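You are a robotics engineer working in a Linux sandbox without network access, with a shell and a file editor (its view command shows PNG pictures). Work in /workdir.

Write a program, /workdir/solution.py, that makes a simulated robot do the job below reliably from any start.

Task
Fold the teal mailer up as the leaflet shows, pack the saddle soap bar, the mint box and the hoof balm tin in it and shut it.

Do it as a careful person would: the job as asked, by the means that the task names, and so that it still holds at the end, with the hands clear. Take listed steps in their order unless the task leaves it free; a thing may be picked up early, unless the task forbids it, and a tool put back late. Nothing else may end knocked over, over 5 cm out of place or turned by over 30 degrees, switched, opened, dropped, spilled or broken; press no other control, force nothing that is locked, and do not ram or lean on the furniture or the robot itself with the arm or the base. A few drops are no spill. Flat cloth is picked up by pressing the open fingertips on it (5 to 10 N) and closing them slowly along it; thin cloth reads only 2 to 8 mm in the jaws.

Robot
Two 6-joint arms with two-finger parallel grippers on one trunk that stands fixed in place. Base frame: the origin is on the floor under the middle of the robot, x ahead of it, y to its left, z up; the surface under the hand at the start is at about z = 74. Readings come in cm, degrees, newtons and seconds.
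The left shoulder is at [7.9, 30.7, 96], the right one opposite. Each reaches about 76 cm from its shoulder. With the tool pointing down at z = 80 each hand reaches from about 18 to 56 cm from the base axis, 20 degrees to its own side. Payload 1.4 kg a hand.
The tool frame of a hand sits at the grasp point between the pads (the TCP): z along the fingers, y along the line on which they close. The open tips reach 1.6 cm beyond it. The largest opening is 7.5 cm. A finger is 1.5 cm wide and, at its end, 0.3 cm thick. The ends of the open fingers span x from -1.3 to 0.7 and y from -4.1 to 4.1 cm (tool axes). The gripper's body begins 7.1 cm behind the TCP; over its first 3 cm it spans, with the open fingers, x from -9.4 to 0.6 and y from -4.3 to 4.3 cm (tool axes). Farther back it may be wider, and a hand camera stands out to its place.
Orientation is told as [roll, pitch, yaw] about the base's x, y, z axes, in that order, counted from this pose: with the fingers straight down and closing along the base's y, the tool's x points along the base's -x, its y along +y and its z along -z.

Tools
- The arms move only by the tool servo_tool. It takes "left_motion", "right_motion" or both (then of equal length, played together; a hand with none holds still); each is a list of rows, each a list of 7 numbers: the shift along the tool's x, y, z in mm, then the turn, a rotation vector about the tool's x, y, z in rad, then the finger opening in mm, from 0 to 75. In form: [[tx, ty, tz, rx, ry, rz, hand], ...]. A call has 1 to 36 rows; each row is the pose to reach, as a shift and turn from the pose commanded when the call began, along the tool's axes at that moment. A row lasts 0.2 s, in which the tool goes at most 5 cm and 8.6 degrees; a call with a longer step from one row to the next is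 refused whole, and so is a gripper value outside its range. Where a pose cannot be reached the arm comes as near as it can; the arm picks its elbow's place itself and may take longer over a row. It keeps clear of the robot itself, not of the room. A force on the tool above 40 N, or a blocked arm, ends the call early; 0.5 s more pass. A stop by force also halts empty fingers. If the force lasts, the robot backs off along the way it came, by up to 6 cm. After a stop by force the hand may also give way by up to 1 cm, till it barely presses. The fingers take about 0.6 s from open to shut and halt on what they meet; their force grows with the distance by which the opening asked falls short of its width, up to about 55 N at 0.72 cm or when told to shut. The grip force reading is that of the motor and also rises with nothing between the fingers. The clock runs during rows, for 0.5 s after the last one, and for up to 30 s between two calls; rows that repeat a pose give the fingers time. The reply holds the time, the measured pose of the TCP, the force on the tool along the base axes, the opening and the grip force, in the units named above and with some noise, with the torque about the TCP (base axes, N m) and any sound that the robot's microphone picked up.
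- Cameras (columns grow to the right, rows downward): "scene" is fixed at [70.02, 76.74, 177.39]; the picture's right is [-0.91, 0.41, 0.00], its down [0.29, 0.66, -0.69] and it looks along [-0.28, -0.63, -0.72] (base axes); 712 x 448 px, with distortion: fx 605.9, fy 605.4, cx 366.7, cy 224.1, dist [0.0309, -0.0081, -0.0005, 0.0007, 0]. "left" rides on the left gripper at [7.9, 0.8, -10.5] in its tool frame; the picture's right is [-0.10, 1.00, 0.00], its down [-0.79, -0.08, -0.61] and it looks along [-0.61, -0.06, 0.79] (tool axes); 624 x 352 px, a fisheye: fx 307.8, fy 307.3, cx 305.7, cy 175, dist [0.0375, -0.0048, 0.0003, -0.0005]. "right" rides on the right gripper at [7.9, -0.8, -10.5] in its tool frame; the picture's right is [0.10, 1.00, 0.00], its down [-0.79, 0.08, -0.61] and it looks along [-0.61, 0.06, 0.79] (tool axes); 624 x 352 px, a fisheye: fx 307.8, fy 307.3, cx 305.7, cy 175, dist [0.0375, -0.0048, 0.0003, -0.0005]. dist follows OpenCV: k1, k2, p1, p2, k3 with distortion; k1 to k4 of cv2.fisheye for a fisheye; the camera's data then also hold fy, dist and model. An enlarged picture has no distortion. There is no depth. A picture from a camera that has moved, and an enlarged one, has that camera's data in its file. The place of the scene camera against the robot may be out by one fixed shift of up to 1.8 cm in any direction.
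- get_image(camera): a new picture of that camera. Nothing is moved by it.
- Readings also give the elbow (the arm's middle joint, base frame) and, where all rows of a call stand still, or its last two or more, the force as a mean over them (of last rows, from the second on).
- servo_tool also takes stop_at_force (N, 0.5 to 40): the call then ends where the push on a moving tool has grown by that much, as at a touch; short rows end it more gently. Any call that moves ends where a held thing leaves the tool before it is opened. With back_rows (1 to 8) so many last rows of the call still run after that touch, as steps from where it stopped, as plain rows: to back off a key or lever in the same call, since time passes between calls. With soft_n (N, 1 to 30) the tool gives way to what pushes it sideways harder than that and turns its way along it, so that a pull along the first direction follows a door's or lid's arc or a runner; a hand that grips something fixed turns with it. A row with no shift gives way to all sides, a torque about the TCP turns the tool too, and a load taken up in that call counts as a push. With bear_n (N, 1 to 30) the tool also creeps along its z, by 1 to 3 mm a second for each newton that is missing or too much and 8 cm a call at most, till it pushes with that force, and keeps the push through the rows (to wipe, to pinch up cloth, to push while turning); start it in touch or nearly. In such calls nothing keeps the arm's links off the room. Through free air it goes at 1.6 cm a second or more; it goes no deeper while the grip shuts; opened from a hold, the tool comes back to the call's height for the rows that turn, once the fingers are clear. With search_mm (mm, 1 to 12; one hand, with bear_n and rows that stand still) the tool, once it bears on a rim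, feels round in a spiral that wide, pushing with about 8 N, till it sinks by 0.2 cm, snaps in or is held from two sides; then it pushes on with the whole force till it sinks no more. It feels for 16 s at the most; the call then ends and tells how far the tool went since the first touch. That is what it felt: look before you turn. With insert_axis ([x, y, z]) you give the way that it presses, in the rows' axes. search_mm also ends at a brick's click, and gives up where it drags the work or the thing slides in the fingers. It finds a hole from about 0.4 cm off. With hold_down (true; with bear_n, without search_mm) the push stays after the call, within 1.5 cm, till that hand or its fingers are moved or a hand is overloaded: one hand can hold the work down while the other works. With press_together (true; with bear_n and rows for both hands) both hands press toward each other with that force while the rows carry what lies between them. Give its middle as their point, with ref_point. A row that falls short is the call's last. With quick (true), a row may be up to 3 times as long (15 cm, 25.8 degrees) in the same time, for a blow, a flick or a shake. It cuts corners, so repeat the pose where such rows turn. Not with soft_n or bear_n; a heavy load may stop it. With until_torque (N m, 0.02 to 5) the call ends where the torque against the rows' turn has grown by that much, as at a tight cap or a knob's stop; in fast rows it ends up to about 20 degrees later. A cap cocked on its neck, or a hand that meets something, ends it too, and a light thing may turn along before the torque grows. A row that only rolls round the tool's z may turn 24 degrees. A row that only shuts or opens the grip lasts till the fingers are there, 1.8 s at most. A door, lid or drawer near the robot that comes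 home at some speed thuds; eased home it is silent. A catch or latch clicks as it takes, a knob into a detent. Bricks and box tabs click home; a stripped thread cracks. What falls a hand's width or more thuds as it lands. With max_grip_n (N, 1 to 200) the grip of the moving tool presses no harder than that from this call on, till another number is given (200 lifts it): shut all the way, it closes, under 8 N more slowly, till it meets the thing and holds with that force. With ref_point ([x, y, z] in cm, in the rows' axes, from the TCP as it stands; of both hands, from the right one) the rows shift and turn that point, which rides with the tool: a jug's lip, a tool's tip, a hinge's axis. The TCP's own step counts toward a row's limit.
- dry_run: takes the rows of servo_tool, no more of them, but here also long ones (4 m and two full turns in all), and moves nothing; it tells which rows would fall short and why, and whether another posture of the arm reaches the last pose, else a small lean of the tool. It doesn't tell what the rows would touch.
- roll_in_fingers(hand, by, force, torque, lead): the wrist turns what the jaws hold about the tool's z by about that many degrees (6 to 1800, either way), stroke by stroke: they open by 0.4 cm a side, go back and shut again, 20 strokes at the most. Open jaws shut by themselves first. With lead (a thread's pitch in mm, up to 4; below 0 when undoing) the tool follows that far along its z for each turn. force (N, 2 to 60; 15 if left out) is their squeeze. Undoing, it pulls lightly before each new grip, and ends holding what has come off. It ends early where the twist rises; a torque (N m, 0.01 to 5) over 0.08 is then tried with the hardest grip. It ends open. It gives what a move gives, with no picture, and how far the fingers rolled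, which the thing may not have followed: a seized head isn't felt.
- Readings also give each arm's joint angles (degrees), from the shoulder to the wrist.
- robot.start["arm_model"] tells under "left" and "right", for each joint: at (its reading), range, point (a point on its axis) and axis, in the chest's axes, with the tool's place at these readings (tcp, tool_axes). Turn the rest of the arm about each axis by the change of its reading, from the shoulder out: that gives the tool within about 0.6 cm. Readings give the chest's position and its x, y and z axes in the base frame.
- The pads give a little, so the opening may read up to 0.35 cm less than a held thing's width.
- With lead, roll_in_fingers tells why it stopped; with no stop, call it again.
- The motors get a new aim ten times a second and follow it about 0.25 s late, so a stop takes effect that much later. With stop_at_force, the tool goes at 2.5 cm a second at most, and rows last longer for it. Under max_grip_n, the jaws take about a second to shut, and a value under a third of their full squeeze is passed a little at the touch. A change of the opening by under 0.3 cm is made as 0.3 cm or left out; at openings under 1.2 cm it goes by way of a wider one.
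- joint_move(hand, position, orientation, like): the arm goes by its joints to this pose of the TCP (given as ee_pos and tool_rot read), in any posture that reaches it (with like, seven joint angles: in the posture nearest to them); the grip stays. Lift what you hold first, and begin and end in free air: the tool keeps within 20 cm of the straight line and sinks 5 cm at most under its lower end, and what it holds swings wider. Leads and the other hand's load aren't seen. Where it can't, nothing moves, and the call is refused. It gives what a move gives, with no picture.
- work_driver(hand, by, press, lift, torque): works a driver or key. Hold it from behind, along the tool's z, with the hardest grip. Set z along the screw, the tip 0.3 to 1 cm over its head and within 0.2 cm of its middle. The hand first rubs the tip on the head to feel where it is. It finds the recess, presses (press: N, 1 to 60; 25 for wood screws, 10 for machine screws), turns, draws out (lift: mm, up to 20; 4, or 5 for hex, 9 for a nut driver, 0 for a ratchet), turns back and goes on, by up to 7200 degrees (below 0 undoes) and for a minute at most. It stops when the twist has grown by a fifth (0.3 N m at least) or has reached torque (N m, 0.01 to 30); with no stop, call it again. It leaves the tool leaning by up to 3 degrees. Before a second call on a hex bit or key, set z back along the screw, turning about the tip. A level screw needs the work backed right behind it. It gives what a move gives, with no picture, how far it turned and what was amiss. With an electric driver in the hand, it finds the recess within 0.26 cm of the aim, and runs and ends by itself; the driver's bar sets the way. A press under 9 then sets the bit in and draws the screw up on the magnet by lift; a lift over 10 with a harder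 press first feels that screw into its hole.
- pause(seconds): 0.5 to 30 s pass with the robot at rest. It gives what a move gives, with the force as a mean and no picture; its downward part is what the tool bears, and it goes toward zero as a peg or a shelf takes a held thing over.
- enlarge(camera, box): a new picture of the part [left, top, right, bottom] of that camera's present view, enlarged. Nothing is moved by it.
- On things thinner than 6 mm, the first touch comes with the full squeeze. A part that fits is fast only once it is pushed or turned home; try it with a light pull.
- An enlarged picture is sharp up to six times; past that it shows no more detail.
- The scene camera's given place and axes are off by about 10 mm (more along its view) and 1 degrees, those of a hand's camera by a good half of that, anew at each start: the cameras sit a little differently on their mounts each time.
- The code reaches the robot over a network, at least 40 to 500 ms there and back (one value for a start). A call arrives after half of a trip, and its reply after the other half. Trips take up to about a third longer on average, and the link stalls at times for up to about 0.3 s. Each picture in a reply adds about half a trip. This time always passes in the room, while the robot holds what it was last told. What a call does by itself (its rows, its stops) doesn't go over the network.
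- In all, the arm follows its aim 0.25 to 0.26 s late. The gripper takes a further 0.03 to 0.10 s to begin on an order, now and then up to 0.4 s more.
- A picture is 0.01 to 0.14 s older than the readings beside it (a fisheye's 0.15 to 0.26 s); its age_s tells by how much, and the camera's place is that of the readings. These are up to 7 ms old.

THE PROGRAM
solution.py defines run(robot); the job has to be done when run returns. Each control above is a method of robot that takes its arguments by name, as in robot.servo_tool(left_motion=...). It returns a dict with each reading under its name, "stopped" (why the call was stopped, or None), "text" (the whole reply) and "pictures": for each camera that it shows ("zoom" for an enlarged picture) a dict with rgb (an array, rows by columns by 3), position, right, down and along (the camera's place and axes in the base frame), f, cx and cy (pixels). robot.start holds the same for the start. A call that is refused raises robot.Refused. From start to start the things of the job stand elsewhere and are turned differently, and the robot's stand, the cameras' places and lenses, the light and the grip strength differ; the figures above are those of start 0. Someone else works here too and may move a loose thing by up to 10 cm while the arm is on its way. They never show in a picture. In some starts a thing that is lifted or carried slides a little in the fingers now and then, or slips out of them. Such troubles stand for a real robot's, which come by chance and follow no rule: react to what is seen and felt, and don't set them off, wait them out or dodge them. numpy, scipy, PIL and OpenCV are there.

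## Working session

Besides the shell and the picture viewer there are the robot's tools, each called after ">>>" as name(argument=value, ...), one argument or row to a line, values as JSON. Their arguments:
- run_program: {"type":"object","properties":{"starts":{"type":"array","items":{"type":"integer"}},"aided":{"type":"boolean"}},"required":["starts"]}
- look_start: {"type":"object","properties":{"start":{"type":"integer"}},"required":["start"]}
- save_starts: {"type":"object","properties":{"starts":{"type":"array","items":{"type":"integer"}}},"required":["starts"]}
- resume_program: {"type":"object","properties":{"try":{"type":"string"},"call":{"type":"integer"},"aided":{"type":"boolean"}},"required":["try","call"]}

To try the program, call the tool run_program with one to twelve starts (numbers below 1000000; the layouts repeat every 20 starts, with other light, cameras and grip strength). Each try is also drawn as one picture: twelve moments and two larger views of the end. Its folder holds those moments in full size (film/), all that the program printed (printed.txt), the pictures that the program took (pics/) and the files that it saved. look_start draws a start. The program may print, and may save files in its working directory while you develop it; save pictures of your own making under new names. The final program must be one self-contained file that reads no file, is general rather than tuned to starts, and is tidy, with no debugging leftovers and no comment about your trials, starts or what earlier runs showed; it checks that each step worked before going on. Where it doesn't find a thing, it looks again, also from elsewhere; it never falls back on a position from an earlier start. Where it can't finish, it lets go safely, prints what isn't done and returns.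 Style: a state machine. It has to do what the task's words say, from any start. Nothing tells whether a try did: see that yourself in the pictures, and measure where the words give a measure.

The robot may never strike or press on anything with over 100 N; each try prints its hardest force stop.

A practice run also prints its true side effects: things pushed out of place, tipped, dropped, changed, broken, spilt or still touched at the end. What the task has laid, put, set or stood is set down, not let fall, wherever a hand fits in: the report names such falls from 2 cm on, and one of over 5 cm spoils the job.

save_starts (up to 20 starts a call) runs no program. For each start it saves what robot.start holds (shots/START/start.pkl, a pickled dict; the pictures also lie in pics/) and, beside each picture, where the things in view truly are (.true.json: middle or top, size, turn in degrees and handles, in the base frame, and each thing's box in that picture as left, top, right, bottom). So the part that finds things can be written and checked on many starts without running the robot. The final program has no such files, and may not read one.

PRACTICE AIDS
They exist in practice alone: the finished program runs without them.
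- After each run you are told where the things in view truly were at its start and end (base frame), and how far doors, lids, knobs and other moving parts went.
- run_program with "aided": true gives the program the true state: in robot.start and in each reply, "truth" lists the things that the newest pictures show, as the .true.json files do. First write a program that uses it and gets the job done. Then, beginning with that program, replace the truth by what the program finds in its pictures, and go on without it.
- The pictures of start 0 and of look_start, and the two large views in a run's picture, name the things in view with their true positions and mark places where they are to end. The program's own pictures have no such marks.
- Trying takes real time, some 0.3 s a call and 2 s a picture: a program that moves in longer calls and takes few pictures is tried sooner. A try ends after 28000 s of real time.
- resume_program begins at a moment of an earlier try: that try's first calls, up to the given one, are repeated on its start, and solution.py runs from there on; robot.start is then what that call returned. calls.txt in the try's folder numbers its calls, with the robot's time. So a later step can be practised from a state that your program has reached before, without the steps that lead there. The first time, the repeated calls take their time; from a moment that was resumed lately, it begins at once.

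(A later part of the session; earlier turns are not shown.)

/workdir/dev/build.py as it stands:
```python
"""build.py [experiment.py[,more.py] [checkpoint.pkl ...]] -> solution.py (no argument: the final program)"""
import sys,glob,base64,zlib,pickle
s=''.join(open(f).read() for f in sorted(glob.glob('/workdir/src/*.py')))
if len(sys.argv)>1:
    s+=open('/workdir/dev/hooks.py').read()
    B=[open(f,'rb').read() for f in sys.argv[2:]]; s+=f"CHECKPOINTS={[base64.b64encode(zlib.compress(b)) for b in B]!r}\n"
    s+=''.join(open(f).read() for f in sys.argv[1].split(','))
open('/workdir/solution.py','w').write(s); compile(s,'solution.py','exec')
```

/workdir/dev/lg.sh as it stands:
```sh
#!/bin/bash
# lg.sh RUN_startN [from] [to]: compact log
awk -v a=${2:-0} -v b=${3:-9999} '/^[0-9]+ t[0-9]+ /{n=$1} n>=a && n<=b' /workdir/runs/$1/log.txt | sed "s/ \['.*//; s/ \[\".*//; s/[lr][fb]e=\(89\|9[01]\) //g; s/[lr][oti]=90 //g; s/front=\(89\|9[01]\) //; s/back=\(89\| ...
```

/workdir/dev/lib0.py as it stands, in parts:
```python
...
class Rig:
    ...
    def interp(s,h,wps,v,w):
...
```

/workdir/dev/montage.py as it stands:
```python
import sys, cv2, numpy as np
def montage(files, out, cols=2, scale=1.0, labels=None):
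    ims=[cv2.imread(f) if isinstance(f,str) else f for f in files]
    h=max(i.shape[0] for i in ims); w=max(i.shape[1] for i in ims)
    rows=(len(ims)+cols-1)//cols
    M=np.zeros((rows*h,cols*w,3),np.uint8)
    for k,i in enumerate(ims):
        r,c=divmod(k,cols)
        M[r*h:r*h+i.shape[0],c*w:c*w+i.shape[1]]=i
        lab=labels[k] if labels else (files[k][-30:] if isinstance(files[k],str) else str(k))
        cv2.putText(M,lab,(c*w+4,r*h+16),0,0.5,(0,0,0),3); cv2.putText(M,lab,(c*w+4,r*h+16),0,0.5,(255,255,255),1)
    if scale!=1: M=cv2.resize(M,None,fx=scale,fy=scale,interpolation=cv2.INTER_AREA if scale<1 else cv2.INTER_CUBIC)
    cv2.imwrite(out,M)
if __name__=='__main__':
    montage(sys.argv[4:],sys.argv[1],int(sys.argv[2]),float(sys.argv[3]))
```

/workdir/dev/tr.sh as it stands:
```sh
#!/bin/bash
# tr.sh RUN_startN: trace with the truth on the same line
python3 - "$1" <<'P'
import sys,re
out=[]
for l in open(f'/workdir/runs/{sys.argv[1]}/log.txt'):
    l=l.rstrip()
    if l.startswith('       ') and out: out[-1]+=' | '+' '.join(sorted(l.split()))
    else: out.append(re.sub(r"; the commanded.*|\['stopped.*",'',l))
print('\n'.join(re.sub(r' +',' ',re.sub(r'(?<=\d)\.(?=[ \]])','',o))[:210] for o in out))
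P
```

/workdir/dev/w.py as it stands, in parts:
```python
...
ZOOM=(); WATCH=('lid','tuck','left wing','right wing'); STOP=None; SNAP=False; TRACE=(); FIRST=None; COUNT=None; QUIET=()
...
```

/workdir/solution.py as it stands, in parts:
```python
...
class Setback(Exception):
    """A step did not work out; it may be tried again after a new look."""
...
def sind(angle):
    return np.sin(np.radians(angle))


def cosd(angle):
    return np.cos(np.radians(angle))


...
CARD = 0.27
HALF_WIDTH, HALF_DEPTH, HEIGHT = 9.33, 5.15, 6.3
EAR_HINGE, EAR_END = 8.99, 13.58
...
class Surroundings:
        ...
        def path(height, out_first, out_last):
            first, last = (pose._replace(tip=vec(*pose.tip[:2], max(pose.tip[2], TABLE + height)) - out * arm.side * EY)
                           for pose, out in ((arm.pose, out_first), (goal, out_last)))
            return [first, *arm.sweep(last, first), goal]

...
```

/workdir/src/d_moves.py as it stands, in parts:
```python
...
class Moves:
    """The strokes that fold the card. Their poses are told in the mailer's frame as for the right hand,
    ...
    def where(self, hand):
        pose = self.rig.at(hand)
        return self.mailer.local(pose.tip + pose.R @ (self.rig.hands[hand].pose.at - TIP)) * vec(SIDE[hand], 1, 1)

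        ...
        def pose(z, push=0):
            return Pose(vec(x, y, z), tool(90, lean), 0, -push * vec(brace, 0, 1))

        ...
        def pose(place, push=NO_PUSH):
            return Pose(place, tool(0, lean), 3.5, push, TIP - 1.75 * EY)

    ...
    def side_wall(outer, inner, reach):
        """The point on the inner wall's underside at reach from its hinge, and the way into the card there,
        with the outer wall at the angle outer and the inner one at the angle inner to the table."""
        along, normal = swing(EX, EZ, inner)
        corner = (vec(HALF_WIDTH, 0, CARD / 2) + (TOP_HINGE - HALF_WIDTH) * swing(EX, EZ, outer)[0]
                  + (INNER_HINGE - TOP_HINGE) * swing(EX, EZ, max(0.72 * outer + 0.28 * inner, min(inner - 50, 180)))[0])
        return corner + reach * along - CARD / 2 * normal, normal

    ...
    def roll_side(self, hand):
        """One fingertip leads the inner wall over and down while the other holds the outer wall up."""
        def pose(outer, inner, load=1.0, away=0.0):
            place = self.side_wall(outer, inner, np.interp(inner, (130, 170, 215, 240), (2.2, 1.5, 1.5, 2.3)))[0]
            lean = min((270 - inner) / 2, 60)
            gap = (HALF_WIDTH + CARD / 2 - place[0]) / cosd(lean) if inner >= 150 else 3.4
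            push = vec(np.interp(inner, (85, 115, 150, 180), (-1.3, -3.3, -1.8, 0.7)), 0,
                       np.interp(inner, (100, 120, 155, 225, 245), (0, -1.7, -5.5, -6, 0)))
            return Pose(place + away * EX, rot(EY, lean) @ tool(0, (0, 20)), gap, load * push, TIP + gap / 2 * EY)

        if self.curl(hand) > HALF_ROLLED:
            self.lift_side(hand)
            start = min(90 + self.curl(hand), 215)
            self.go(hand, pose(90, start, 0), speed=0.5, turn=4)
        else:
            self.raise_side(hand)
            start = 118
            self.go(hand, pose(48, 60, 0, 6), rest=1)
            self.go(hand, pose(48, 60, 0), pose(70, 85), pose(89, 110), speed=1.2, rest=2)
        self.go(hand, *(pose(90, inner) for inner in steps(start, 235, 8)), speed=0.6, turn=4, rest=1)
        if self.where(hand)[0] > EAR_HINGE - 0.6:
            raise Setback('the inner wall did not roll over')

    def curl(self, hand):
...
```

```bash
cd /workdir; dev/tr.sh 144_start122 | tail -24; ls runs/144_start122/pics | tail -40 | grep png | tr '\n' ' '
```

```text
 233 tilt l tip=[ 4.3 -5.4 2.1] e=[ 0.2 0 -0.1] dR=[-0 1 -0] g=0.19
 234 raise_side r tip=[17.3 -0.3 3.9] e=[-0.1 -0.3 -0.1] dR=[-0 -0 0] g=7.49
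 235 raise_side l tip=[ 4.1 -5.3 1.6] e=[ 0.1 0.1 -0.2] dR=[-0 1 0] g=0.19
 236 raise_side r tip=[ 7.4 -0.1 13 ] e=[-0.2 -0.1 -0.1] dR=[-0 -0 -0] g=7.49
 237 raise_side r tip=[ 6.8 -0.1 12.6] e=[ 0.1 -0.1 -0.2] dR=[-1 -0 -1] g=7.49
 238 raise_side r tip=[22.1 0.5 10.5] e=[0.2 0.5 0 ] dR=[ 1 -1 -1] g=7.49
 239 roll_side r tip=[21.9 -0.5 5.5] e=[-0.1 -0.5 -0.2] dR=[-0 0 0] g=3.38
 240 roll_side r tip=[ 9.3 -0.6 7.9] e=[-0.3 -0.6 0.1] dR=[-1 0 0] g=3.38
 inner 125.8
 241 roll_side r tip=[ 8.8 -0.7 7.6] e=[-0.1 -0.7 0.1] dR=[-1 1 0] g=3.38 | M(39.5,-0.6,74.1,-90) back=90 front=90 rbe=92 rfe=96 ri=12 ro=90 rt=19
 inner 141.4
 244 roll_side r tip=[ 8.8 -0.6 7.4] e=[ 0.3 -0.6 0.5] dR=[-1 1 0] g=3.34 | M(39.5,-0.6,74.1,-90) back=89 front=89 rbe=100 rfe=100 ri=11 ro=91 rt=19
 inner 157.0
 247 roll_side r tip=[ 8.8 -0.6 7.3] e=[ 0.3 -0.6 0.9] dR=[-2 2 0] g=3.34 | M(39.5,-0.6,74.1,-90) back=89 front=90 rbe=103 rfe=103 ri=11 ro=91 rt=22
 inner 172.6
 250 roll_side r tip=[ 8.7 -0.5 7.1] e=[ 0.2 -0.5 0.9] dR=[-2 2 0] g=3.04 | M(39.5,-0.5,74.1,-90) back=89 front=90 rbe=103 rfe=103 ri=12 ro=91 rt=30
 inner 188.2
 253 roll_side r tip=[ 8.6 -0.6 7 ] e=[ 0.2 -0.6 1.1] dR=[-1 1 0] g=2.74 | M(39.5,-0.5,74.1,-90) back=89 front=90 rbe=103 rfe=103 ri=12 ro=91 rt=39
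 inner 203.8
 256 roll_side r tip=[ 8.5 -0.5 6.8] e=[ 0.1 -0.5 1.3] dR=[-1 1 -0] g=2.74 | M(39.5,-0.5,74.1,-90) back=89 front=90 rbe=103 rfe=103 ri=12 ro=91 rt=47
 inner 219.39999999999998
 259 roll_side r tip=[ 8.5 -0.5 6.7] e=[ 0.1 -0.5 1.6] dR=[-2 1 0] g=2.43 | M(39.5,-0.5,74.1,-90) back=89 front=90 rbe=103 rfe=103 ri=11 ro=91 rt=57
 inner 235.0
 262 roll_side r tip=[ 8.4 -0.4 6.7] e=[ 0 -0.4 2.3] dR=[-1 1 0] g=2.17 | M(39.5,-0.5,74.1,-90) back=89 front=90 rbe=103 rfe=103 ri=10 ro=91 rt=68
270_right.png 289_zoom.png 290_right.png 292_zoom.png 293_right.png 295_zoom.png 296_right.png 298_zoom.png 299_right.png 301_zoom.png 302_right.png 304_zoom.png 305_right.png 307_zoom.png 308_right.png 310_zoom.png 311_right.png 
```

```bash
cd /workdir && P=runs/144_start122/pics; python3 dev/montage.py view/m.png 3 0.8 $P/290_right.png $P/293_right.png $P/296_right.png $P/302_right.png $P/308_right.png $P/311_right.png; python3 dev/montage.py view/m2.png 3 0.7 $P/289_zoom.png $P/292_zoom.png $P/295_zoom.png $P/301_zoom.png $P/307_zoom.png $P/310_zoom.png
```

```text
(no output)
```

View /workdir/view/m.png

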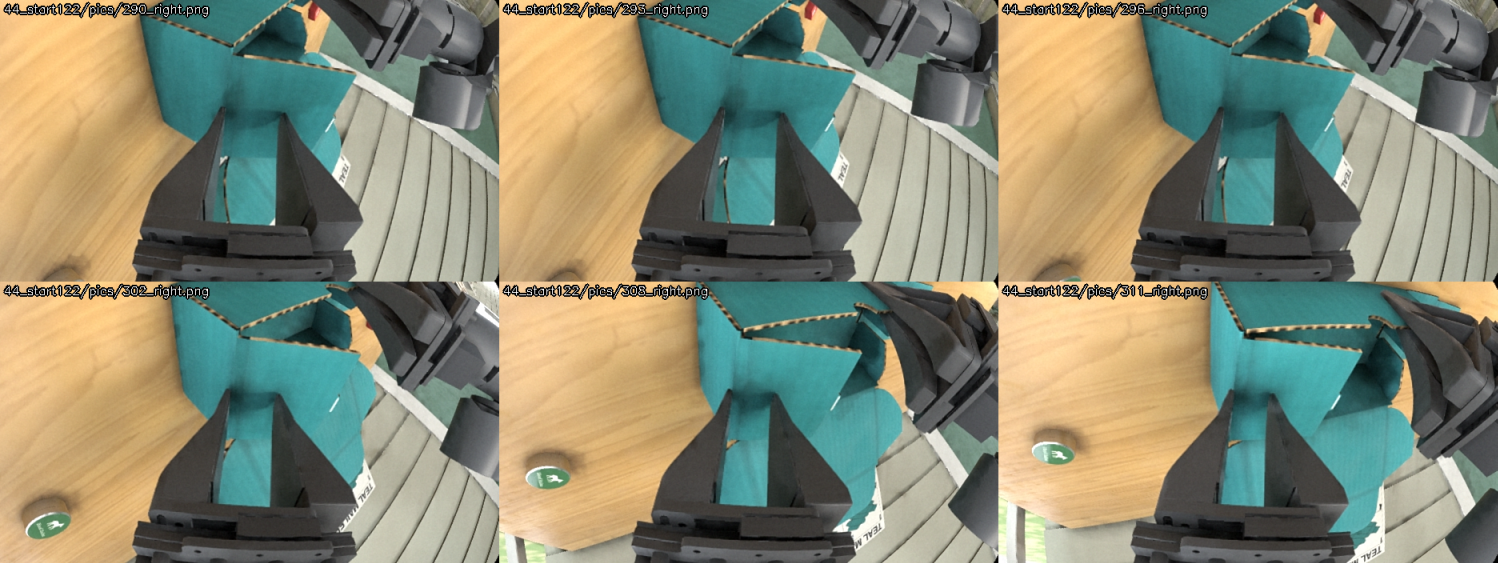

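View /workdir/view/m2.png

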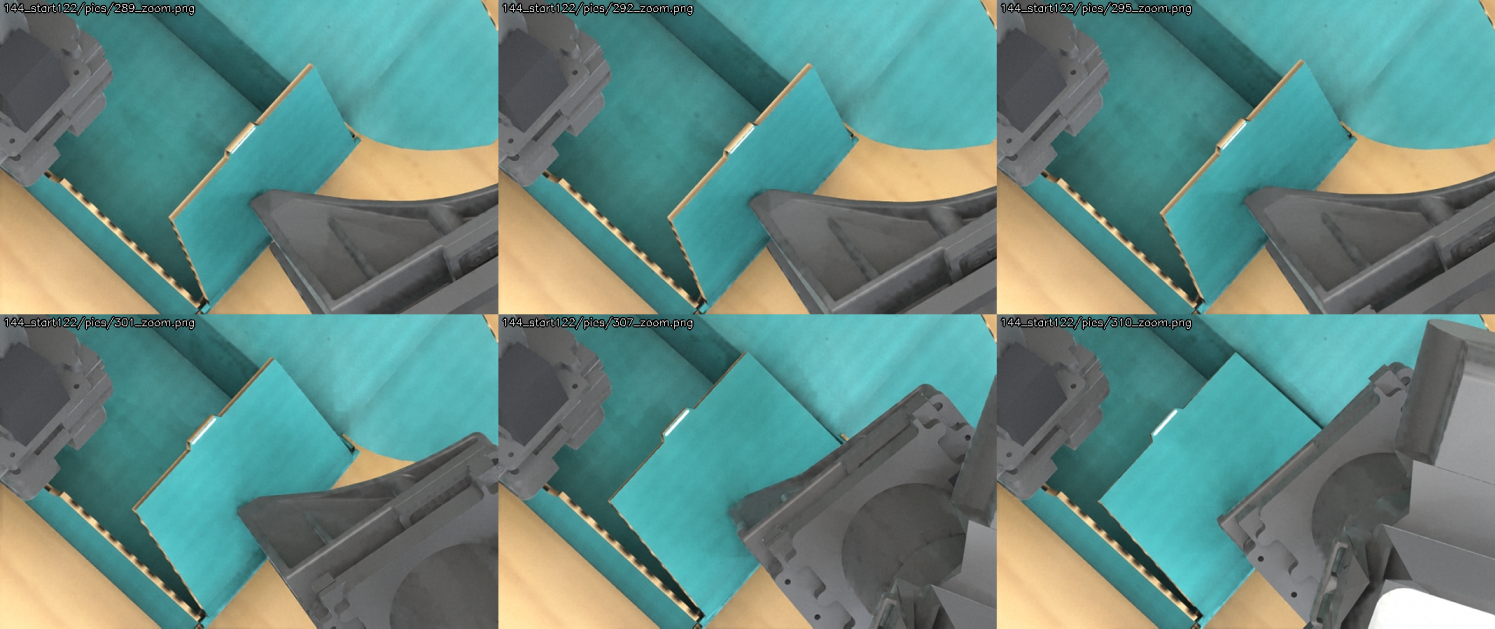

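```bash
cd /workdir && python3 - <<'E'
p='src/d_moves.py'; s=open(p).read()
s=s.replace('''        """One fingertip leads the inner wall over and down while the other holds the outer wall up."""
''','''        """One fingertip leads the inner wall over and down while the other holds the outer wall up.
        That one comes in low and late, or it would hang in the crease at the wall's top."""
''')
s=s.replace('''            lean = min((270 - inner) / 2, 60)
            gap = (HALF_WIDTH + CARD / 2 - place[0]) / cosd(lean) if inner >= 150 else 3.4
''','''            lean, gap = min((270 - inner) / 2, 60), np.interp(inner, (150, 180, 215, 235), (4.4, 2.9, 2.35, 2.25))
''')
s=s.replace('''        if self.where(hand)[0] > EAR_HINGE - 0.6:
            raise Setback('the inner wall did not roll over')
''','''        x, _, z = self.where(hand)
        if x > EAR_HINGE - 0.6 or z > pose(90, 235).tip[2] + 1.3:
            raise Setback('the inner wall did not roll over')
''')
open(p,'w').write(s)
E
cat > dev/o.py <<'E'
TRACE=('roll_side','lock_side','palm_side'); QUIET=('clasp','pinch','tilt','raise_side'); SNAP='z'; ZOOM=((0,0,5),13); WATCH=('back','front','right outer','right top','right inner','right back ear','right front ear','left outer','left top','left inner','left back ear','left front ear')
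STOP=('pack',)
E
python3 dev/build.py dev/w.py,dev/o.py runs/143_start122/ck_225.pkl runs/143_start116/ck_293.pkl; python3 - <<'E'
import sys; sys.path.insert(0,'/workdir')
import solution as S, numpy as np
for inner in (110,118,141,150,165,180,197,215,225,235):
    place=S.Moves.side_wall(90,inner,np.interp(inner,(130,170,215,240),(2.2,1.5,1.5,2.3)))[0]; lean=min((270-inner)/2,60)
    g=np.interp(inner,(150,180,215,235),(4.4,2.9,2.35,2.25)); print(inner,place.round(2),round((9.465-place[0])/S.cosd(lean),2),round(g,2),'outer',round(place[0]+g*S.cosd(lean),2),round(place[2]-g*S.sind(lean),2))
E
```

```text
110 [8.64 0.   9.22] 1.65 4.4 outer 10.84 5.4
118 [8.32 0.   9.1 ] 2.28 4.4 outer 10.52 5.29
141 [7.69 0.   8.45] 3.55 4.4 outer 9.89 4.64
150 [7.6  0.   8.12] 3.73 4.4 outer 9.8 4.31
165 [7.55 0.   7.58] 3.15 3.65 outer 9.77 4.69
180 [7.4  0.   7.08] 2.92 2.9 outer 9.45 5.03
197 [7.29 0.   6.49] 2.7 2.63 outer 9.41 4.92
215 [7.38 0.   5.86] 2.35 2.35 outer 9.46 4.77
225 [7.28 0.   5.3 ] 2.36 2.3 outer 9.41 4.42
235 [7.32 0.   4.76] 2.25 2.25 outer 9.47 4.08
```

>>> resume_program(
  try="143_start122",
  call=225,
  aided=true,
)

```text
start 122: the program ran to its end; ended at 883 s after 125 calls; force stops 0; side effects: none; picture: runs/145_start122/film.png
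truly, at the start (base frame, cm): teal mailer middle [34.2, 9.2, 74.1], turned -88.0 degrees; saddle soap bar middle [41.1, 51.0, 74.9], turned 147.0 degrees; teal mailer inside top [34.6, 9.2, 74.3], turned -88.0 degrees; mint box middle [48.9, 35.1, 74.8], turned 125.0 degrees; hoof balm tin middle [42.7, -18.8, 74.9], turned -44.0 degrees; teal mailer right front ear middle [26.5, -2.4, 74.1], turned to -0.0 degrees (shut 90.0, open 0.0); teal mailer right outer wall middle [34.7, -3.3, 74.1], turned to -0.0 degrees (shut 90.0, open 0.0); teal mailer left inner wall middle [33.5, 28.5, 74.1], turned to -0.0 degrees (shut 90.0, open 0.0); teal mailer right wall top middle [34.8, -6.8, 74.1], turned to -0.0 degrees (shut 90.0, open 0.0); teal mailer front wall middle [26.0, 8.8, 74.1], turned to 0.0 degrees (shut 90.0, open 0.0); teal mailer left wall top middle [33.6, 25.1, 74.1], turned to -0.0 degrees (shut 90.0, open 0.0); teal mailer right inner wall middle [35.0, -10.2, 74.1], turned to -0.0 degrees (shut 90.0, open 0.0); teal mailer left outer wall middle [33.8, 21.6, 74.1], turned to -0.0 degrees (shut 90.0, open 0.0); teal mailer right back ear middle [42.8, -1.8, 74.1], turned to 0.0 degrees (shut 90.0, open 0.0); teal mailer left back ear middle [42.0, 20.7, 74.1], turned to 0.0 degrees (shut 90.0, open 0.0); teal mailer left front ear middle [25.7, 20.1, 74.1], turned to -0.0 degrees (shut 90.0, open 0.0)
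truly, at the end (base frame, cm): teal mailer middle [38.8, -0.3, 74.1], turned -94.0 degrees; saddle soap bar middle [41.1, 51.0, 74.9], turned 147.0 degrees; teal mailer inside top [39.2, -0.3, 74.3], turned -94.0 degrees; mint box middle [48.9, 35.1, 74.8], turned 125.0 degrees; hoof balm tin middle [49.0, -28.1, 74.9], turned -29.0 degrees; teal mailer right wall top middle [38.2, -9.3, 80.5], turned to 81.2 degrees (shut 90.0, open 0.0); teal mailer left wall top middle [39.4, 8.7, 80.5], turned to 81.2 degrees (shut 90.0, open 0.0); teal mailer right lid wing middle [46.8, -11.3, 84.0], turned to 8.5 degrees (shut 90.0, open 0.0); teal mailer right outer wall middle [38.2, -9.6, 77.3], turned to 89.6 degrees (shut 90.0, open 0.0); teal mailer right inner wall middle [38.3, -8.9, 77.5], turned to 98.1 degrees (shut 90.0, open 0.0); teal mailer left outer wall middle [39.4, 9.0, 77.3], turned to 89.6 degrees (shut 90.0, open 0.0); teal mailer left inner wall middle [39.4, 8.3, 77.5], turned to 98.1 degrees (shut 90.0, open 0.0); teal mailer left lid wing middle [48.4, 9.6, 83.8], turned to 0.5 degrees (shut 90.0, open 0.0); teal mailer front wall middle [33.7, 0.0, 77.3], turned to 90.5 degrees (shut 90.0, open 0.0); teal mailer lid middle [47.7, -0.9, 83.8], turned to -47.5 degrees (shut 90.0, open 0.0); teal mailer back wall middle [44.0, -0.6, 77.3], turned to 89.6 degrees (shut 90.0, open 0.0)
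truly, parts that move: teal mailer right front ear turns from 90 (shut) to 0 (open) degrees: -0 at the start, -0 to 96.5 on the way, 89.5 at the end; teal mailer right outer wall turns from 90 (shut) to 0 (open) degrees: -0 at the start, -0 to 90.4 on the way, 89.6 at the end; teal mailer left inner wall turns from 90 (shut) to 0 (open) degrees: -0 at the start, -0 to 112.1 on the way, 98.1 at the end; teal mailer right wall top turns from 90 (shut) to 0 (open) degrees: -0 at the start, -0 to 99.5 on the way, 81.2 at the end; teal mailer front wall turns from 90 (shut) to 0 (open) degrees: 0 at the start, 0 to 90.5 on the way, 90.5 at the end; teal mailer left wall top turns from 90 (shut) to 0 (open) degrees: -0 at the start, -0 to 99.6 on the way, 81.2 at the end; teal mailer right inner wall turns from 90 (shut) to 0 (open) degrees: -0 at the start, -0 to 105.4 on the way, 98.1 at the end; teal mailer left outer wall turns from 90 (shut) to 0 (open) degrees: -0 at the start, -0 to 90.5 on the way, 89.6 at the end
```

```bash
cd /workdir; dev/tr.sh 145_start122 | grep -vE "raise_side|tilt" | cut -c1-200; echo; dev/lg.sh 143_start123 130 400 | cut -c1-220 | head -80
```

```text
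225 t621 side right
side right
 247 roll_side r tip=[22.2 -0.3 5.1] e=[-0.1 -0.3 -0.2] dR=[0 0 0] g=4.41 | M(39.4,-0.6,74.2,-90) back=90 front=89 lbe=94 lfe=97 lo=1 lt=0 rbe=89 rfe=96 ri=1 ro=48 rt=6
 249 roll_side r tip=[ 9.5 -0.9 7.2] e=[-0.3 -0.9 -0.1] dR=[-1 0 1] g=4.41 | M(39.4,-0.6,74.1,-90) back=90 front=89 lbe=94 lfe=97 lo=1 rbe=90 rfe=96 ri=9 ro=90 rt=16
 251 roll_side r tip=[ 8.7 -0.3 4.6] e=[ 0.3 -0.3 0.2] dR=[-1 -1 0] g=2.24 | M(39.4,-0.6,74.1,-90) back=90 front=89 lbe=94 lfe=97 lo=1 rbe=91 rfe=95 ri=40 ro=90 rt=100
 255 lock_side r tip=[7.6 0.6 3.4] e=[-0.7 0.6 0.4] dR=[ 2 1 -0] g=4.03 | M(39.9,0.0,74.1,-90) back=90 front=89 lfe=97 li=0 rbe=90 rfe=92 ri=50 ro=89 rt=98
 ! 257 stopped in row 7 (right hand): the held thing left the tool
 258 lock_side r tip=[8.3 0.8 3.2] e=[-1.3 0.8 1.1] dR=[2 3 0] g=1.82 | M(40.2,0.4,74.1,-90) back=90 front=89 li=0 lt=0 rbe=92 rfe=92 ri=105 ro=90 rt=69
 ! 260 None ['heard: click']
 260 lock_side r tip=[8.4 0.5 2.3] e=[-0.6 0.5 0.4] dR=[1 1 0] g=0.87 | M(40.1,0.3,74.5,-90) back=90 front=89 li=0 lt=0 rbe=90 rfe=90 ri=99 ro=90 rt=81
 saw a0.78 M(40.8,0.1,-90) front=88 back=91 lid=-48 lfe=100 lbe=97 lt=4 rfe=90 rbe=90 rw=8 ro=90 rt=90 ri=90 | [ 0.08 -0.09 0 ] rt+9 ri-8
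265 t700 shift
shift
 saw a0.77 M(38.7,-0.3,-91) front=89 back=91 lid=-48 lfe=99 lbe=97 lt=5 rfe=90 rbe=90 rw=8 ro=90 rt=90 ri=90 | [ 0.09 -0.02 -0.02] rt+9 ri-8
275 t724 side left
side left
 297 roll_side l tip=[22.2 -0.1 5.4] e=[-0 -0.1 0.1] dR=[ 0 -0 -0] g=4.45 | M(38.2,-0.1,74.2,-91) back=90 front=90 lfe=97 li=1 lo=47 lt=1 rbe=90 rfe=90 ri=98 ro=90 rt=81
 299 roll_side l tip=[ 9.7 -0.1 7.3] e=[-0.1 -0.1 0 ] dR=[-0 -0 -0] g=4.45 | M(38.2,-0.1,74.1,-91) front=90 lbe=94 lfe=97 li=9 lo=90 lt=11 rbe=90 rfe=90 ri=98 ro=90 rt=81
 301 roll_side l tip=[8.4 0.1 5 ] e=[-0 0.1 0.5] dR=[ 0 -0 -1] g=2.28 | M(38.2,-0.1,74.1,-91) front=90 lbe=94 lfe=96 li=34 lo=90 lt=100 rbe=90 rfe=90 ri=98 ro=90 rt=81
 305 lock_side l tip=[8 0.6 3.5] e=[-0.4 0.6 0.5] dR=[ 1 -1 0] g=4.10 | M(38.3,-0.1,74.1,-92) back=90 front=90 lbe=93 lfe=93 li=49 lo=90 lt=98 ri=98 rt=81
 ! 307 stopped in row 7 (left hand): the held thing left the tool
 308 lock_side l tip=[9.1 0.4 2.9] e=[-0.4 0.4 0.8] dR=[ 1 -1 0] g=2.09 | M(38.6,-0.1,74.1,-92) back=90 front=90 lbe=90 lfe=91 li=110 lo=90 lt=69 ri=98 rt=81
 310 lock_side l tip=[8.8 0.3 2.4] e=[-0.2 0.3 0.6] dR=[ 1 -0 -1] g=0.87 | M(38.6,-0.3,74.2,-92) back=90 front=90 lbe=90 lfe=90 li=112 lo=90 lt=68 ri=98 rt=81
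 saw a0.83 M(39.1,-0.1,-92) front=89 back=91 lid=-50 lfe=91 lbe=83 lo=53 lt=76 li=40 rfe=90 rbe=90 rw=7 ro=90 rt=90 ri=90 | [ 0.05 -0.06 -0.72] lt+21 li-21 rt+9 ri-8
318 t814 side left
side left
 324 lift_side l tip=[16.9 -2.9 7 ] e=[-0.1 -0.9 -0.5] dR=[-2 1 -1] g=6.04 | M(38.6,-0.1,74.1,-93) back=90 front=90 lfe=89 li=61 lo=52 lt=55 rbe=90 rfe=90 ri=98 ro=90 rt=81
 326 lift_side l tip=[11.7 0.2 5.3] e=[-0.2 0.2 0.2] dR=[-0 -0 -0] g=6.04 | M(38.6,-0.1,74.1,-93) front=90 lbe=90 lfe=89 li=61 lo=52 lt=55 rbe=90 rfe=90 ri=98 ro=90 rt=81
 328 lift_side l tip=[7.2 0.5 7.1] e=[-0.2 0.5 0.5] dR=[ 1 -1 0] g=6.04 | M(38.6,-0.1,74.1,-93) front=90 lbe=90 lfe=90 li=61 lo=90 lt=55 rbe=90 rfe=90 ri=98 ro=90 rt=81
 330 roll_side l tip=[8.5 0.5 5.9] e=[0.1 0.5 0.4] dR=[ 1 -0 -0] g=2.47 | M(38.7,-0.2,74.2,-93) front=90 lbe=90 lfe=90 li=61 lo=84 lt=56 rbe=90 rfe=90 ri=98 ro=90 rt=81
 332 roll_side l tip=[ 8.5 -0.3 4 ] e=[ 0.1 -0.3 -0.4] dR=[-0 1 -1] g=2.20 | M(38.7,-0.2,74.2,-93) front=90 lbe=89 lfe=89 li=87 lo=88 lt=72 rbe=90 rfe=90 ri=98 ro=90 rt=81
 ! 334 stopped in row 13 (left hand): the held thing left the tool
 335 palm_side l tip=[8.4 1.5 2.1] e=[-0.5 -1.2 -0.4] dR=[-3 -0 -2] g=1.67 | M(38.7,-0.2,74.1,-93) front=90 lbe=90 lfe=90 li=98 lo=90 lt=74 rbe=90 rfe=90 ri=98 ro=90 rt=81
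 ! 337 stopped in row 4 (left hand): the held thing left the tool
 338 palm_side l tip=[8.6 2.4 1.5] e=[-0.3 -0.4 0.4] dR=[ 0 1 -1] g=1.48 | M(38.8,-0.3,74.1,-94) front=90 lbe=90 lfe=90 li=108 lo=90 lt=70 rbe=90 rfe=90 ri=98 ro=90 rt=81
 340 palm_side l tip=[8.7 2.4 1.5] e=[-0.2 -0.4 0.4] dR=[ 0 1 -1] g=0.87 | M(38.8,-0.3,74.1,-94) front=90 lbe=90 lfe=90 li=109 lo=90 lt=71 rbe=90 rfe=90 ri=98 ro=90 rt=81
 342 palm_side l tip=[8.9 2.3 1.3] e=[-0.1 -0.5 0.3] dR=[ 0 1 -1] g=0.87 | M(38.8,-0.3,74.2,-94) front=90 lbe=90 lfe=90 li=106 lo=90 lt=74 rbe=90 rfe=90 ri=98 ro=90 rt=81
 344 palm_side l tip=[9.1 1.9 0.8] e=[ 0.2 -0.9 -0.3] dR=[-1 2 -1] g=0.87 | M(38.8,-0.3,74.1,-94) front=90 lbe=90 lfe=90 li=104 lo=90 lt=77 rbe=90 rfe=90 ri=98 ro=90 rt=81
 ! 346 None ['heard: click']
 saw a0.81 M(39.6,-0.5,-94) front=90 back=91 lid=-48 lfe=90 lbe=90 lo=90 lt=90 li=90 rfe=90 rbe=90 rw=8 ro=90 rt=90 ri=90 | [ 0.14 -0.12 0.16] lt+9 li-8 rt+9 ri-8
stop before ('pack', 'saddle soap bar')

138 t328 front_wall
front wall
 142 bend_front_wall r tip=[ 3.4 -13.2 2.8] e=[ 0.4 -0.3 -0.4] dR=[-1. -1. 0.] g=0.00
 M(37.6,-4.3,74.1,-94) lo=0 lbe=-42 front=20 back=86 rfe=0 lt=0 lfe=1 li=0 ro=0
 ! 144 stopped in row 6 (right hand): the force on the tool passed its limit at 40 N (the readings are from after the stop) []
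 144 bend_front_wall r tip=[ 3.4 -12.7 0.7] e=[0. 0. 0.] dR=[0. 0. 0.] g=0.00
 M(37.6,-4.3,74.1,-94) lo=0 front=20 lbe=-42 back=86 rfe=0 lt=0 lfe=1 li=0 ro=0
 setback: stopped in row 6 (right hand): the force on the tool passed its limit at 40 N (the readings are from after the stop)
146 t349 look
look
 saw a0.89 M(36.6,-4.2,-93) front=19 back=86 lid=-42 lfe=5 lbe=-46 lw=3 rfe=4 rbe=-46 rw=7 | [ 0.07 -0.06 0.08] 
149 t353 front_wall
front wall
 153 bend_front_wall l(idle) tip=[5.8 1. 0.1] e=[ 0.3 -0.8 -0.3] dR=[-1. 1. -1.] g=0.00
 153 bend_front_wall r tip=[ 3.3 -13.4 2.9] e=[ 0.3 -0.5 -0.3] dR=[-1. -1. 0.] g=0.00
 M(37.6,-4.5,74.1,-94) lo=0 lbe=-42 front=20 back=86 rfe=0 lt=0 lfe=1 li=0 ro=0
 155 bend_front_wall l(idle) tip=[5.7 1.1 0.1] e=[ 0.2 -0.7 -0.3] dR=[-1. 1. -1.] g=0.00
 155 bend_front_wall r tip=[ 3.4 -13.1 0.6] e=[ 0.4 -0.2 -0.1] dR=[-1. -1. -1.] g=0.00
 M(37.6,-4.5,74.1,-94) lo=0 lbe=-42 front=20 back=86 rfe=0 lt=0 lfe=1 li=0 ro=0
 157 bend_front_wall l(idle) tip=[5.7 1.1 0.1] e=[ 0.2 -0.7 -0.3] dR=[-1. 0. -1.] g=0.00
 157 bend_front_wall r tip=[ 2.8 -2. 3.5] e=[-0.2 -0.1 0.2] dR=[-0. 1. 0.] g=0.00
 M(37.7,-4.5,74.1,-93) front=139 lo=-0 lfe=-8 lbe=-42 back=86 rfe=-8 lt=0 ro=0 rbe=-42
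 159 bend_front_wall l(idle) tip=[5.7 1.1 0.1] e=[ 0.2 -0.7 -0.3] dR=[-1. 0. -1.] g=0.00
 159 bend_front_wall r tip=[ 3. -1.4 2.8] e=[ 0. -0.1 0.1] dR=[-0. -0. 0.] g=0.00
 M(37.7,-4.5,74.1,-93) front=148 lo=0 lfe=-28 lbe=-42 rfe=-28 back=86 lt=0 ro=0 rbe=-42
 162 bend_front_wall l(idle) tip=[5.7 1.2 0.1] e=[ 0.2 -0.6 -0.3] dR=[-1. 0. -1.] g=0.00
 162 bend_front_wall r tip=[ 2.8 -7.5 10.4] e=[-0.2 0.3 0.3] dR=[ 1. 1. -0.] g=0.00
 M(37.8,-4.6,74.1,-93) lo=0 lbe=-42 back=86 lfe=-36 front=93 lt=0 rfe=-36 li=0 ro=0
 saw a0.88 M(36.9,-4.4,-93) front=92 back=87 lid=-44 lfe=-37 lbe=-43 lt=3 li=3 rfe=-36 rbe=-42 rw=6 ro=-3 rt=3 ri=3 | [ 0.17 0.07 -0.15] 
167 t401 ears left
ears left
 saw a0.83 M(37.0,-4.7,-94) back=79 lid=-46 lfe=101 rfe=-38 rbe=-43 rw=8 rt=5 | [0.2 0.01 0.2 ] 
187 t465 back_upright
back upright
 saw a0.85 M(36.8,-4.6,-94) lid=-46 lfe=101 rfe=-37 rbe=-43 rw=6 ro=-3 rt=6 | [ 0.14 -0.02 -0.45] rt+6
201 t506 ears right
ears right
 saw a0.81 M(36.9,-4.5,-93) back=72 lid=-48 lfe=102 li=3 rfe=-42 rw=5 ro=-3 rt=9 ri=-3 | [ 0.15 -0. -0.38] rt+9
221 t572 back_upright
back upright
 saw a0.82 M(36.6,-4.5,-92) front=88 back=92 lid=-47 lfe=102 rfe=-42 rw=6 rt=9 ri=-4 | [ 0.1 -0.06 0.24] rt+8
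235 t613 ears left
ears left
 saw a0.82 M(36.4,-4.4,-93) front=88 back=72 lid=-48 lfe=102 lbe=97 li=3 rfe=-42 rw=5 rt=9 ri=-5 | [ 0.1 0.03 -0.5 ] rt+9 ri-5
250 t659 back_upright
back upright
 saw a0.82 M(36.1,-4.5,-92) front=88 back=92 lid=-47 lfe=102 lbe=97 li=3 rfe=-42 rw=5 rt=8 ri=-6 | [ 0.12 -0.05 0.09] rt+8
264 t700 ears right
ears right
 saw a0.81 M(35.9,-4.4,-91) front=88 back=74 lid=-49 lfe=101 lbe=97 li=4 rfe=-46 rbe=96 rw=5 ro=-3 rt=10 ri=-5 | [0.14 0.02 0.16] rt+10
284 t762 back_upright
back upright
 saw a0.79 M(35.8,-4.5,-91) back=92 lid=-48 lfe=101 lbe=96 li=5 rfe=-46 rbe=96 rw=5 rt=9 ri=-6 | [ 0.08 -0.07 -0.26] rt+9
298 t802 ears right
ears right
 saw a0.80 M(35.8,-4.4,-90) lid=-48 lfe=102 lbe=97 lt=-3 li=6 rfe=-49 rbe=95 rw=5 rt=10 ri=-6 | [ 0.08 0.03 -0.29] li+5 rt+9
313 t849 ears right
ears right
 saw a0.78 M(35.5,-4.4,-89) front=88 lid=-48 lfe=99 lbe=97 li=5 rfe=-52 rbe=96 rw=5 rt=9 ri=-7 | [ 0.15 -0.04 -0.36] li+5 rt+9
Not done: the step "ears right" and what follows it.
end 328 t895
```

```bash
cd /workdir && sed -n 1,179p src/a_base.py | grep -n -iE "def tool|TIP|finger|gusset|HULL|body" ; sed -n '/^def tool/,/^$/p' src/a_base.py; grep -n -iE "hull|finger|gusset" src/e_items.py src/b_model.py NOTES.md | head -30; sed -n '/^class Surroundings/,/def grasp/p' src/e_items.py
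```

```text
58:    return rotvec(np.multiply.outer(angle, axis))
64:def tool(yaw=0.0, lean=(0.0, 0.0)):
65:    """Attitude in the mailer's frame. At yaw 0 the camera is at the front and the fingers close
66:    along X; lean tells by how many degrees the tips then point toward X and Y."""
81:TIP = vec(0, 0, 1.6)
82:HULL = np.array([(x, y, z, 0.3) for x in (-9.4, 0.6) for y in (-4.3, 4.3) for z in (-7.1, -10.1)]
130:    hull = np.vstack([HULL, [(0, y * (gap / 2 + 0.3), 1.6, 0.3) for y in (-1, 1)]])
131:    balls = np.vstack([chain.tcp + hull[:, :3] @ chain.R.T, chain.origins[4] - 5.8 * side * chain.axes[4]])
135:    return (np.minimum(platform, column) - np.r_[hull[:, 3], 3.7]).min()
def tool(yaw=0.0, lean=(0.0, 0.0)):
    """Attitude in the mailer's frame. At yaw 0 the camera is at the front and the fingers close
    along X; lean tells by how many degrees the tips then point toward X and Y."""
    return rotvec([lean[1], -lean[0], 0]) @ rot(EZ, yaw + 90) @ DOWN

src/e_items.py:6:GRIP_HEIGHT = 0.6       # of the fingertips above what the thing lies on
src/e_items.py:10:FINGER = [(-0.2, 1.2, 0.4), (-0.5, -0.4, 0.7), (-0.2, -2.4, 0.9), (-2, -2.4, 0.9), (-0.4, -4.6, 1), (-4.6, -4.6, 1), (-7.4, -6, 1)]
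src/e_items.py:15:    """The pose at a thing that lies along the heading, with the tips leaning that way; back is along the fingers."""
src/e_items.py:48:    return np.vstack([HULL, [(x, y * (gap / 2 + 0.7 * radius), z, radius) for x, z, radius in FINGER for y in (-1, 1)],
src/e_items.py:162:            raise Setback(f'the {item.name} is not in the fingers')
src/e_items.py:191:        """Slides a thing along that way under a fingertip, which presses behind its middle so as not to tip it.
src/b_model.py:446:    """How much each pixel speaks for this thing (1) or against it (-1); card and fingers may hide it."""
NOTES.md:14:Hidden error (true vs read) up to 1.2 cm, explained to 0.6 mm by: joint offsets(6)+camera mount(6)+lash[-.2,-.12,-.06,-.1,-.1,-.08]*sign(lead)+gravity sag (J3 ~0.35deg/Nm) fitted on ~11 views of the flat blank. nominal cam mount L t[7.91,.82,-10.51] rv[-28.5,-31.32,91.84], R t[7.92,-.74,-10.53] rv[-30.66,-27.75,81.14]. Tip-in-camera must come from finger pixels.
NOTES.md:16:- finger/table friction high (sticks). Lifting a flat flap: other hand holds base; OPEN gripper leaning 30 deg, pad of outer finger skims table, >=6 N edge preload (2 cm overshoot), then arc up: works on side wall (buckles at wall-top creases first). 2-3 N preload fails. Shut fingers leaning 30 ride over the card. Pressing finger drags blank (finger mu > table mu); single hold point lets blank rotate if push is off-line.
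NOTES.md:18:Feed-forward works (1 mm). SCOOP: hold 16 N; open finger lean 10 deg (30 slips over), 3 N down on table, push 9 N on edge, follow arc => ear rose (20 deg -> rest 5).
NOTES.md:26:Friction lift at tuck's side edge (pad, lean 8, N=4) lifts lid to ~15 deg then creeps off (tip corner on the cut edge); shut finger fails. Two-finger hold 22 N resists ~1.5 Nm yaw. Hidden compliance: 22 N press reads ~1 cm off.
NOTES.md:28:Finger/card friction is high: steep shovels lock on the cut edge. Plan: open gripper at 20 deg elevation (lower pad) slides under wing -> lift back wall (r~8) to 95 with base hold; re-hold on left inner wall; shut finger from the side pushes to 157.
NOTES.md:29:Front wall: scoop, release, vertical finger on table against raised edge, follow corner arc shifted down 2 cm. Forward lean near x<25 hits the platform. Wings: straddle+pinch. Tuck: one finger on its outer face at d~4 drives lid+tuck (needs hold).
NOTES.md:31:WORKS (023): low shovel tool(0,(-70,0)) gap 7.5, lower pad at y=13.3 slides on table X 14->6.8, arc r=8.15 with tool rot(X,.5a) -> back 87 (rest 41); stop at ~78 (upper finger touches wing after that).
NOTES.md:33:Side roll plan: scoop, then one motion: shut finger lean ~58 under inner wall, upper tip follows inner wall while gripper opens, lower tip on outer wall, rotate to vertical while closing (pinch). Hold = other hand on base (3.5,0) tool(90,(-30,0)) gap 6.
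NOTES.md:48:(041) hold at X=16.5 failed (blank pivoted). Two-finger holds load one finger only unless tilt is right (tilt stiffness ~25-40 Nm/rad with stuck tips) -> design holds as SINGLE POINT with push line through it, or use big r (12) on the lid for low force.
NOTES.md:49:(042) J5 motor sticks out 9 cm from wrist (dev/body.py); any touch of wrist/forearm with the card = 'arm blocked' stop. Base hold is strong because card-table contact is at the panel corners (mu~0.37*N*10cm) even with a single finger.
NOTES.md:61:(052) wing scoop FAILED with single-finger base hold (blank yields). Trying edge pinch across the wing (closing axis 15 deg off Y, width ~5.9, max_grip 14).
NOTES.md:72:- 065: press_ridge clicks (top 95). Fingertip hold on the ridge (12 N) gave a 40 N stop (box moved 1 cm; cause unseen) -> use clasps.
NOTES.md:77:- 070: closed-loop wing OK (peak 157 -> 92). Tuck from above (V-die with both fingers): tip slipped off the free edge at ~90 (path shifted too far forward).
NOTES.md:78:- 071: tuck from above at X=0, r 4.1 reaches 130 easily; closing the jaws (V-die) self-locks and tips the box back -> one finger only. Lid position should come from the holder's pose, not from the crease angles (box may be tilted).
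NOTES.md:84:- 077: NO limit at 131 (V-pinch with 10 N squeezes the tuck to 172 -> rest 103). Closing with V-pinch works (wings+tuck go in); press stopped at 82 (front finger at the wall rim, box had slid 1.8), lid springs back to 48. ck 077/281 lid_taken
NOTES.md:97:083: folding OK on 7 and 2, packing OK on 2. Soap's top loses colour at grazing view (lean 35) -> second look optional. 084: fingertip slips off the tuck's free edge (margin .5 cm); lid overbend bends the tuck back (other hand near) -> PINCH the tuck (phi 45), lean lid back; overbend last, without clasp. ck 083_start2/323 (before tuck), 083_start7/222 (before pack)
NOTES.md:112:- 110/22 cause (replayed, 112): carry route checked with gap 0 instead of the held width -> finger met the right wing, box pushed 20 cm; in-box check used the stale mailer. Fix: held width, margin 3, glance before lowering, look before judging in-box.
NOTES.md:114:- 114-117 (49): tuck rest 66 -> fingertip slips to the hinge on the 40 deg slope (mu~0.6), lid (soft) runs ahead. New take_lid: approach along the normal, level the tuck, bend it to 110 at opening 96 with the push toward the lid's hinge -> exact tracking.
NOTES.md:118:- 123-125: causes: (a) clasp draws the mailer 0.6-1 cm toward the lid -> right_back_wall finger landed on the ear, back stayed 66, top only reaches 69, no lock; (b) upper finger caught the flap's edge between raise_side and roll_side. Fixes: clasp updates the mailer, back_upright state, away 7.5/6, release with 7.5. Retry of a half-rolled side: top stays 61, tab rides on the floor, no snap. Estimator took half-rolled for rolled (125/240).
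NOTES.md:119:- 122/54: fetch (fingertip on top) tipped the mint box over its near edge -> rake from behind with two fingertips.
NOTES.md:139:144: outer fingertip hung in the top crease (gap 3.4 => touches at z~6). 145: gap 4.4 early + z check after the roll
class Surroundings:
    """What a hand has to keep clear of: the mailer, loose things and whatever stands behind the free table top."""

    def __init__(self, arms, mailer, spots, ground):
        self.arms, self.ground = arms, ground
        self.tree = KDTree(np.vstack([mailer.place(CARD_PANEL, CARD_POINT)] + [
            footprint(item, spot.centre + item.height * EZ, spot.heading) for item, spot in spots.items()]))

    def distance(self, points):
        distance, index = self.tree.query(points)
        return distance - 0.6 * (index < len(CARD_POINT))

    def clearance(self, poses, load=NO_LOAD):
        """How far the hand and its load (balls in the tool's frame) keep clear in each pose."""
        held = 2 * load[:, 1].max(initial=0)
        balls = np.array([np.vstack([hand_balls(max(pose.gap, held)), load]) for pose in poses])
        centres = np.array([pose.tip + (own[:, :3] - TIP) @ pose.R.T for pose, own in zip(poses, balls)])
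        height = centres[..., 2] - TABLE
        gaps = [self.distance(centres), on_map(self.ground.room, centres) + 1 + 0.3 * height,
                np.where(balls[..., 2] < -5, height - 0.5, np.inf)]
        return (np.min(gaps, 0) - balls[..., 3]).min(1)

    def ease(self, hand, poses):
        return min(self.arms[hand].ease(*poses), 4 * (self.clearance(poses).min() - 0.6), 12)

    def route(self, hand, goal, lowest=0.0, load=NO_LOAD):
        """A clear path to goal: the direct one, or else one by way of higher up and farther out."""
        arm = self.arms[hand]

        def path(height, out_first, out_last):
            first, last = (pose._replace(tip=vec(*pose.tip[:2], max(pose.tip[2], TABLE + height)) - out * arm.side * EY)
                           for pose, out in ((arm.pose, out_first), (goal, out_last)))
            return [first, *arm.sweep(last, first), goal]

        def cost(detour):
            corners = path(*detour)
            poses = [pose for leg in zip([arm.pose] + corners, corners) for pose in line(*leg)]
            lack = np.maximum(2.7 - self.clearance(poses, load), 0)
            return (lack ** 2).sum() + 5 * max(-arm.ease(*corners[:-1]), 0) + np.dot(detour, (0.5 if len(load) else 0.15, 0.15, 0.15))

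        if cost((lowest, 0, 0)) - 0.5 * lowest < 1:
            return path(lowest, 0, 0)
        return path(*min(((lowest + rise, *outs) for rise in (0, 6, 12, 20)
                          for outs in ((0, 0), (8, 0), (0, 8), (8, 8), (16, 0), (16, 16))), key=cost))

    def grasp(self, item, spot, leans):
```

```bash
cd /workdir && for r in runs/13[23]_start* runs/14[03]_start* runs/122_start*; do awk -v r=${r#runs/} '/^[0-9]+ t[0-9]+ /{st=$3; if(st=="front_wall")n++} st=="front_wall" && /saw/{f="";l="";g=""; for(i=1;i<=NF;i++){if($i~/^front=/)f=$i; if($i~/^lfe=/)l=$i; if($i~/^rfe=/)g=$i}; printf "%s#%d %s %s %s; ", substr(r,1,3) "/" substr(r,10), n, f,l,g}' $r/log.txt; done | fold -w 200; echo; grep -c "40 N" runs/1[2-4]*_start*/log.txt runs/137_start*/calls.txt 2>/dev/null | grep -v ":0"
```

```text
132/64#1 front=87 lfe=-15 rfe=-14; 132/65#1 front=88 lfe=-20 rfe=-20; 132/67#1 front=89 lfe=-24 rfe=-23; 132/70#1 front=89 lfe=-22 rfe=-22; 132/74#1 front=88 lfe=-17 rfe=-16; 132/75#1 front=87 lfe=-18
 rfe=-18; 132/76#1 front=89 lfe=-23 rfe=-22; 132/79#1 front=87 lfe=-14 rfe=-13; 132/80#1 front=88 lfe=-19 rfe=-19; 132/81#1 front=87 lfe=-16 rfe=-16; 132/82#1 front=89 lfe=-24 rfe=-24; 132/83#1 front=
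89 lfe=-27 rfe=-27; 133/100#1 front=87 lfe=-16 rfe=-16; 133/101#1 front=87 lfe=-18 rfe=-17; 133/103#1 front=90 lfe=-28 rfe=-27; 133/86#1 front=89 lfe=-25 rfe=-25; 133/88#1 front=87 lfe=-15 rfe=-15; 13
3/89#1 front=87 lfe=-16 rfe=-16; 133/91#1 front=87 lfe=-15 rfe=-15; 133/92#1 front=82  ; 133/93#1 front=88 lfe=-19 rfe=-19; 133/96#1 front=87 lfe=-15 rfe=-14; 133/97#1 front=84  ; 133/98#1 front=88 lf
e=-19 rfe=-20; 140/100#1 front=88 lfe=-20 rfe=-19; 140/110#1 front=88 lfe=-20 rfe=-20; 140/113#1 front=89 lfe=-21 rfe=-21; 140/63#1 front=87 lfe=-16 rfe=-16; 140/76#1 front=85 lfe=-10 rfe=-9; 140/80#1
 front=89 lfe=-22 rfe=-23; 140/83#1 front=87 lfe=-19 rfe=-18; 140/96#1 front=87 lfe=-15 rfe=-14; 143/116#1 front=87 lfe=-13 rfe=-12; 143/117#1 front=89 lfe=-23 rfe=-23; 143/122#1 front=86 lfe=-13 rfe=
-13; 143/123#2 front=92 lfe=-37 rfe=-36; 143/127#1 front=89 lfe=-23 rfe=-24; 122/52#1 front=88 lfe=-18 rfe=-18; 122/53#1 front=87 lfe=-17 rfe=-18; 122/54#1 front=87 lfe=-16 rfe=-16; 122/55#1 front=90 
lfe=-25 rfe=-26; 122/56#1 front=88 lfe=-18 rfe=-18; 122/57#1 front=88 lfe=-20 rfe=-19; 122/58#1 front=88 lfe=-20 rfe=-20; 122/59#1 front=86 lfe=-11 rfe=-10; 122/60#1 front=88 lfe=-20 rfe=-19; 122/61#1
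 front=88 lfe=-20 rfe=-19; 122/62#1 front=88 lfe=-20 rfe=-20; 122/63#1 front=87 lfe=-18 rfe=-18; 
runs/143_start123/log.txt:2
```

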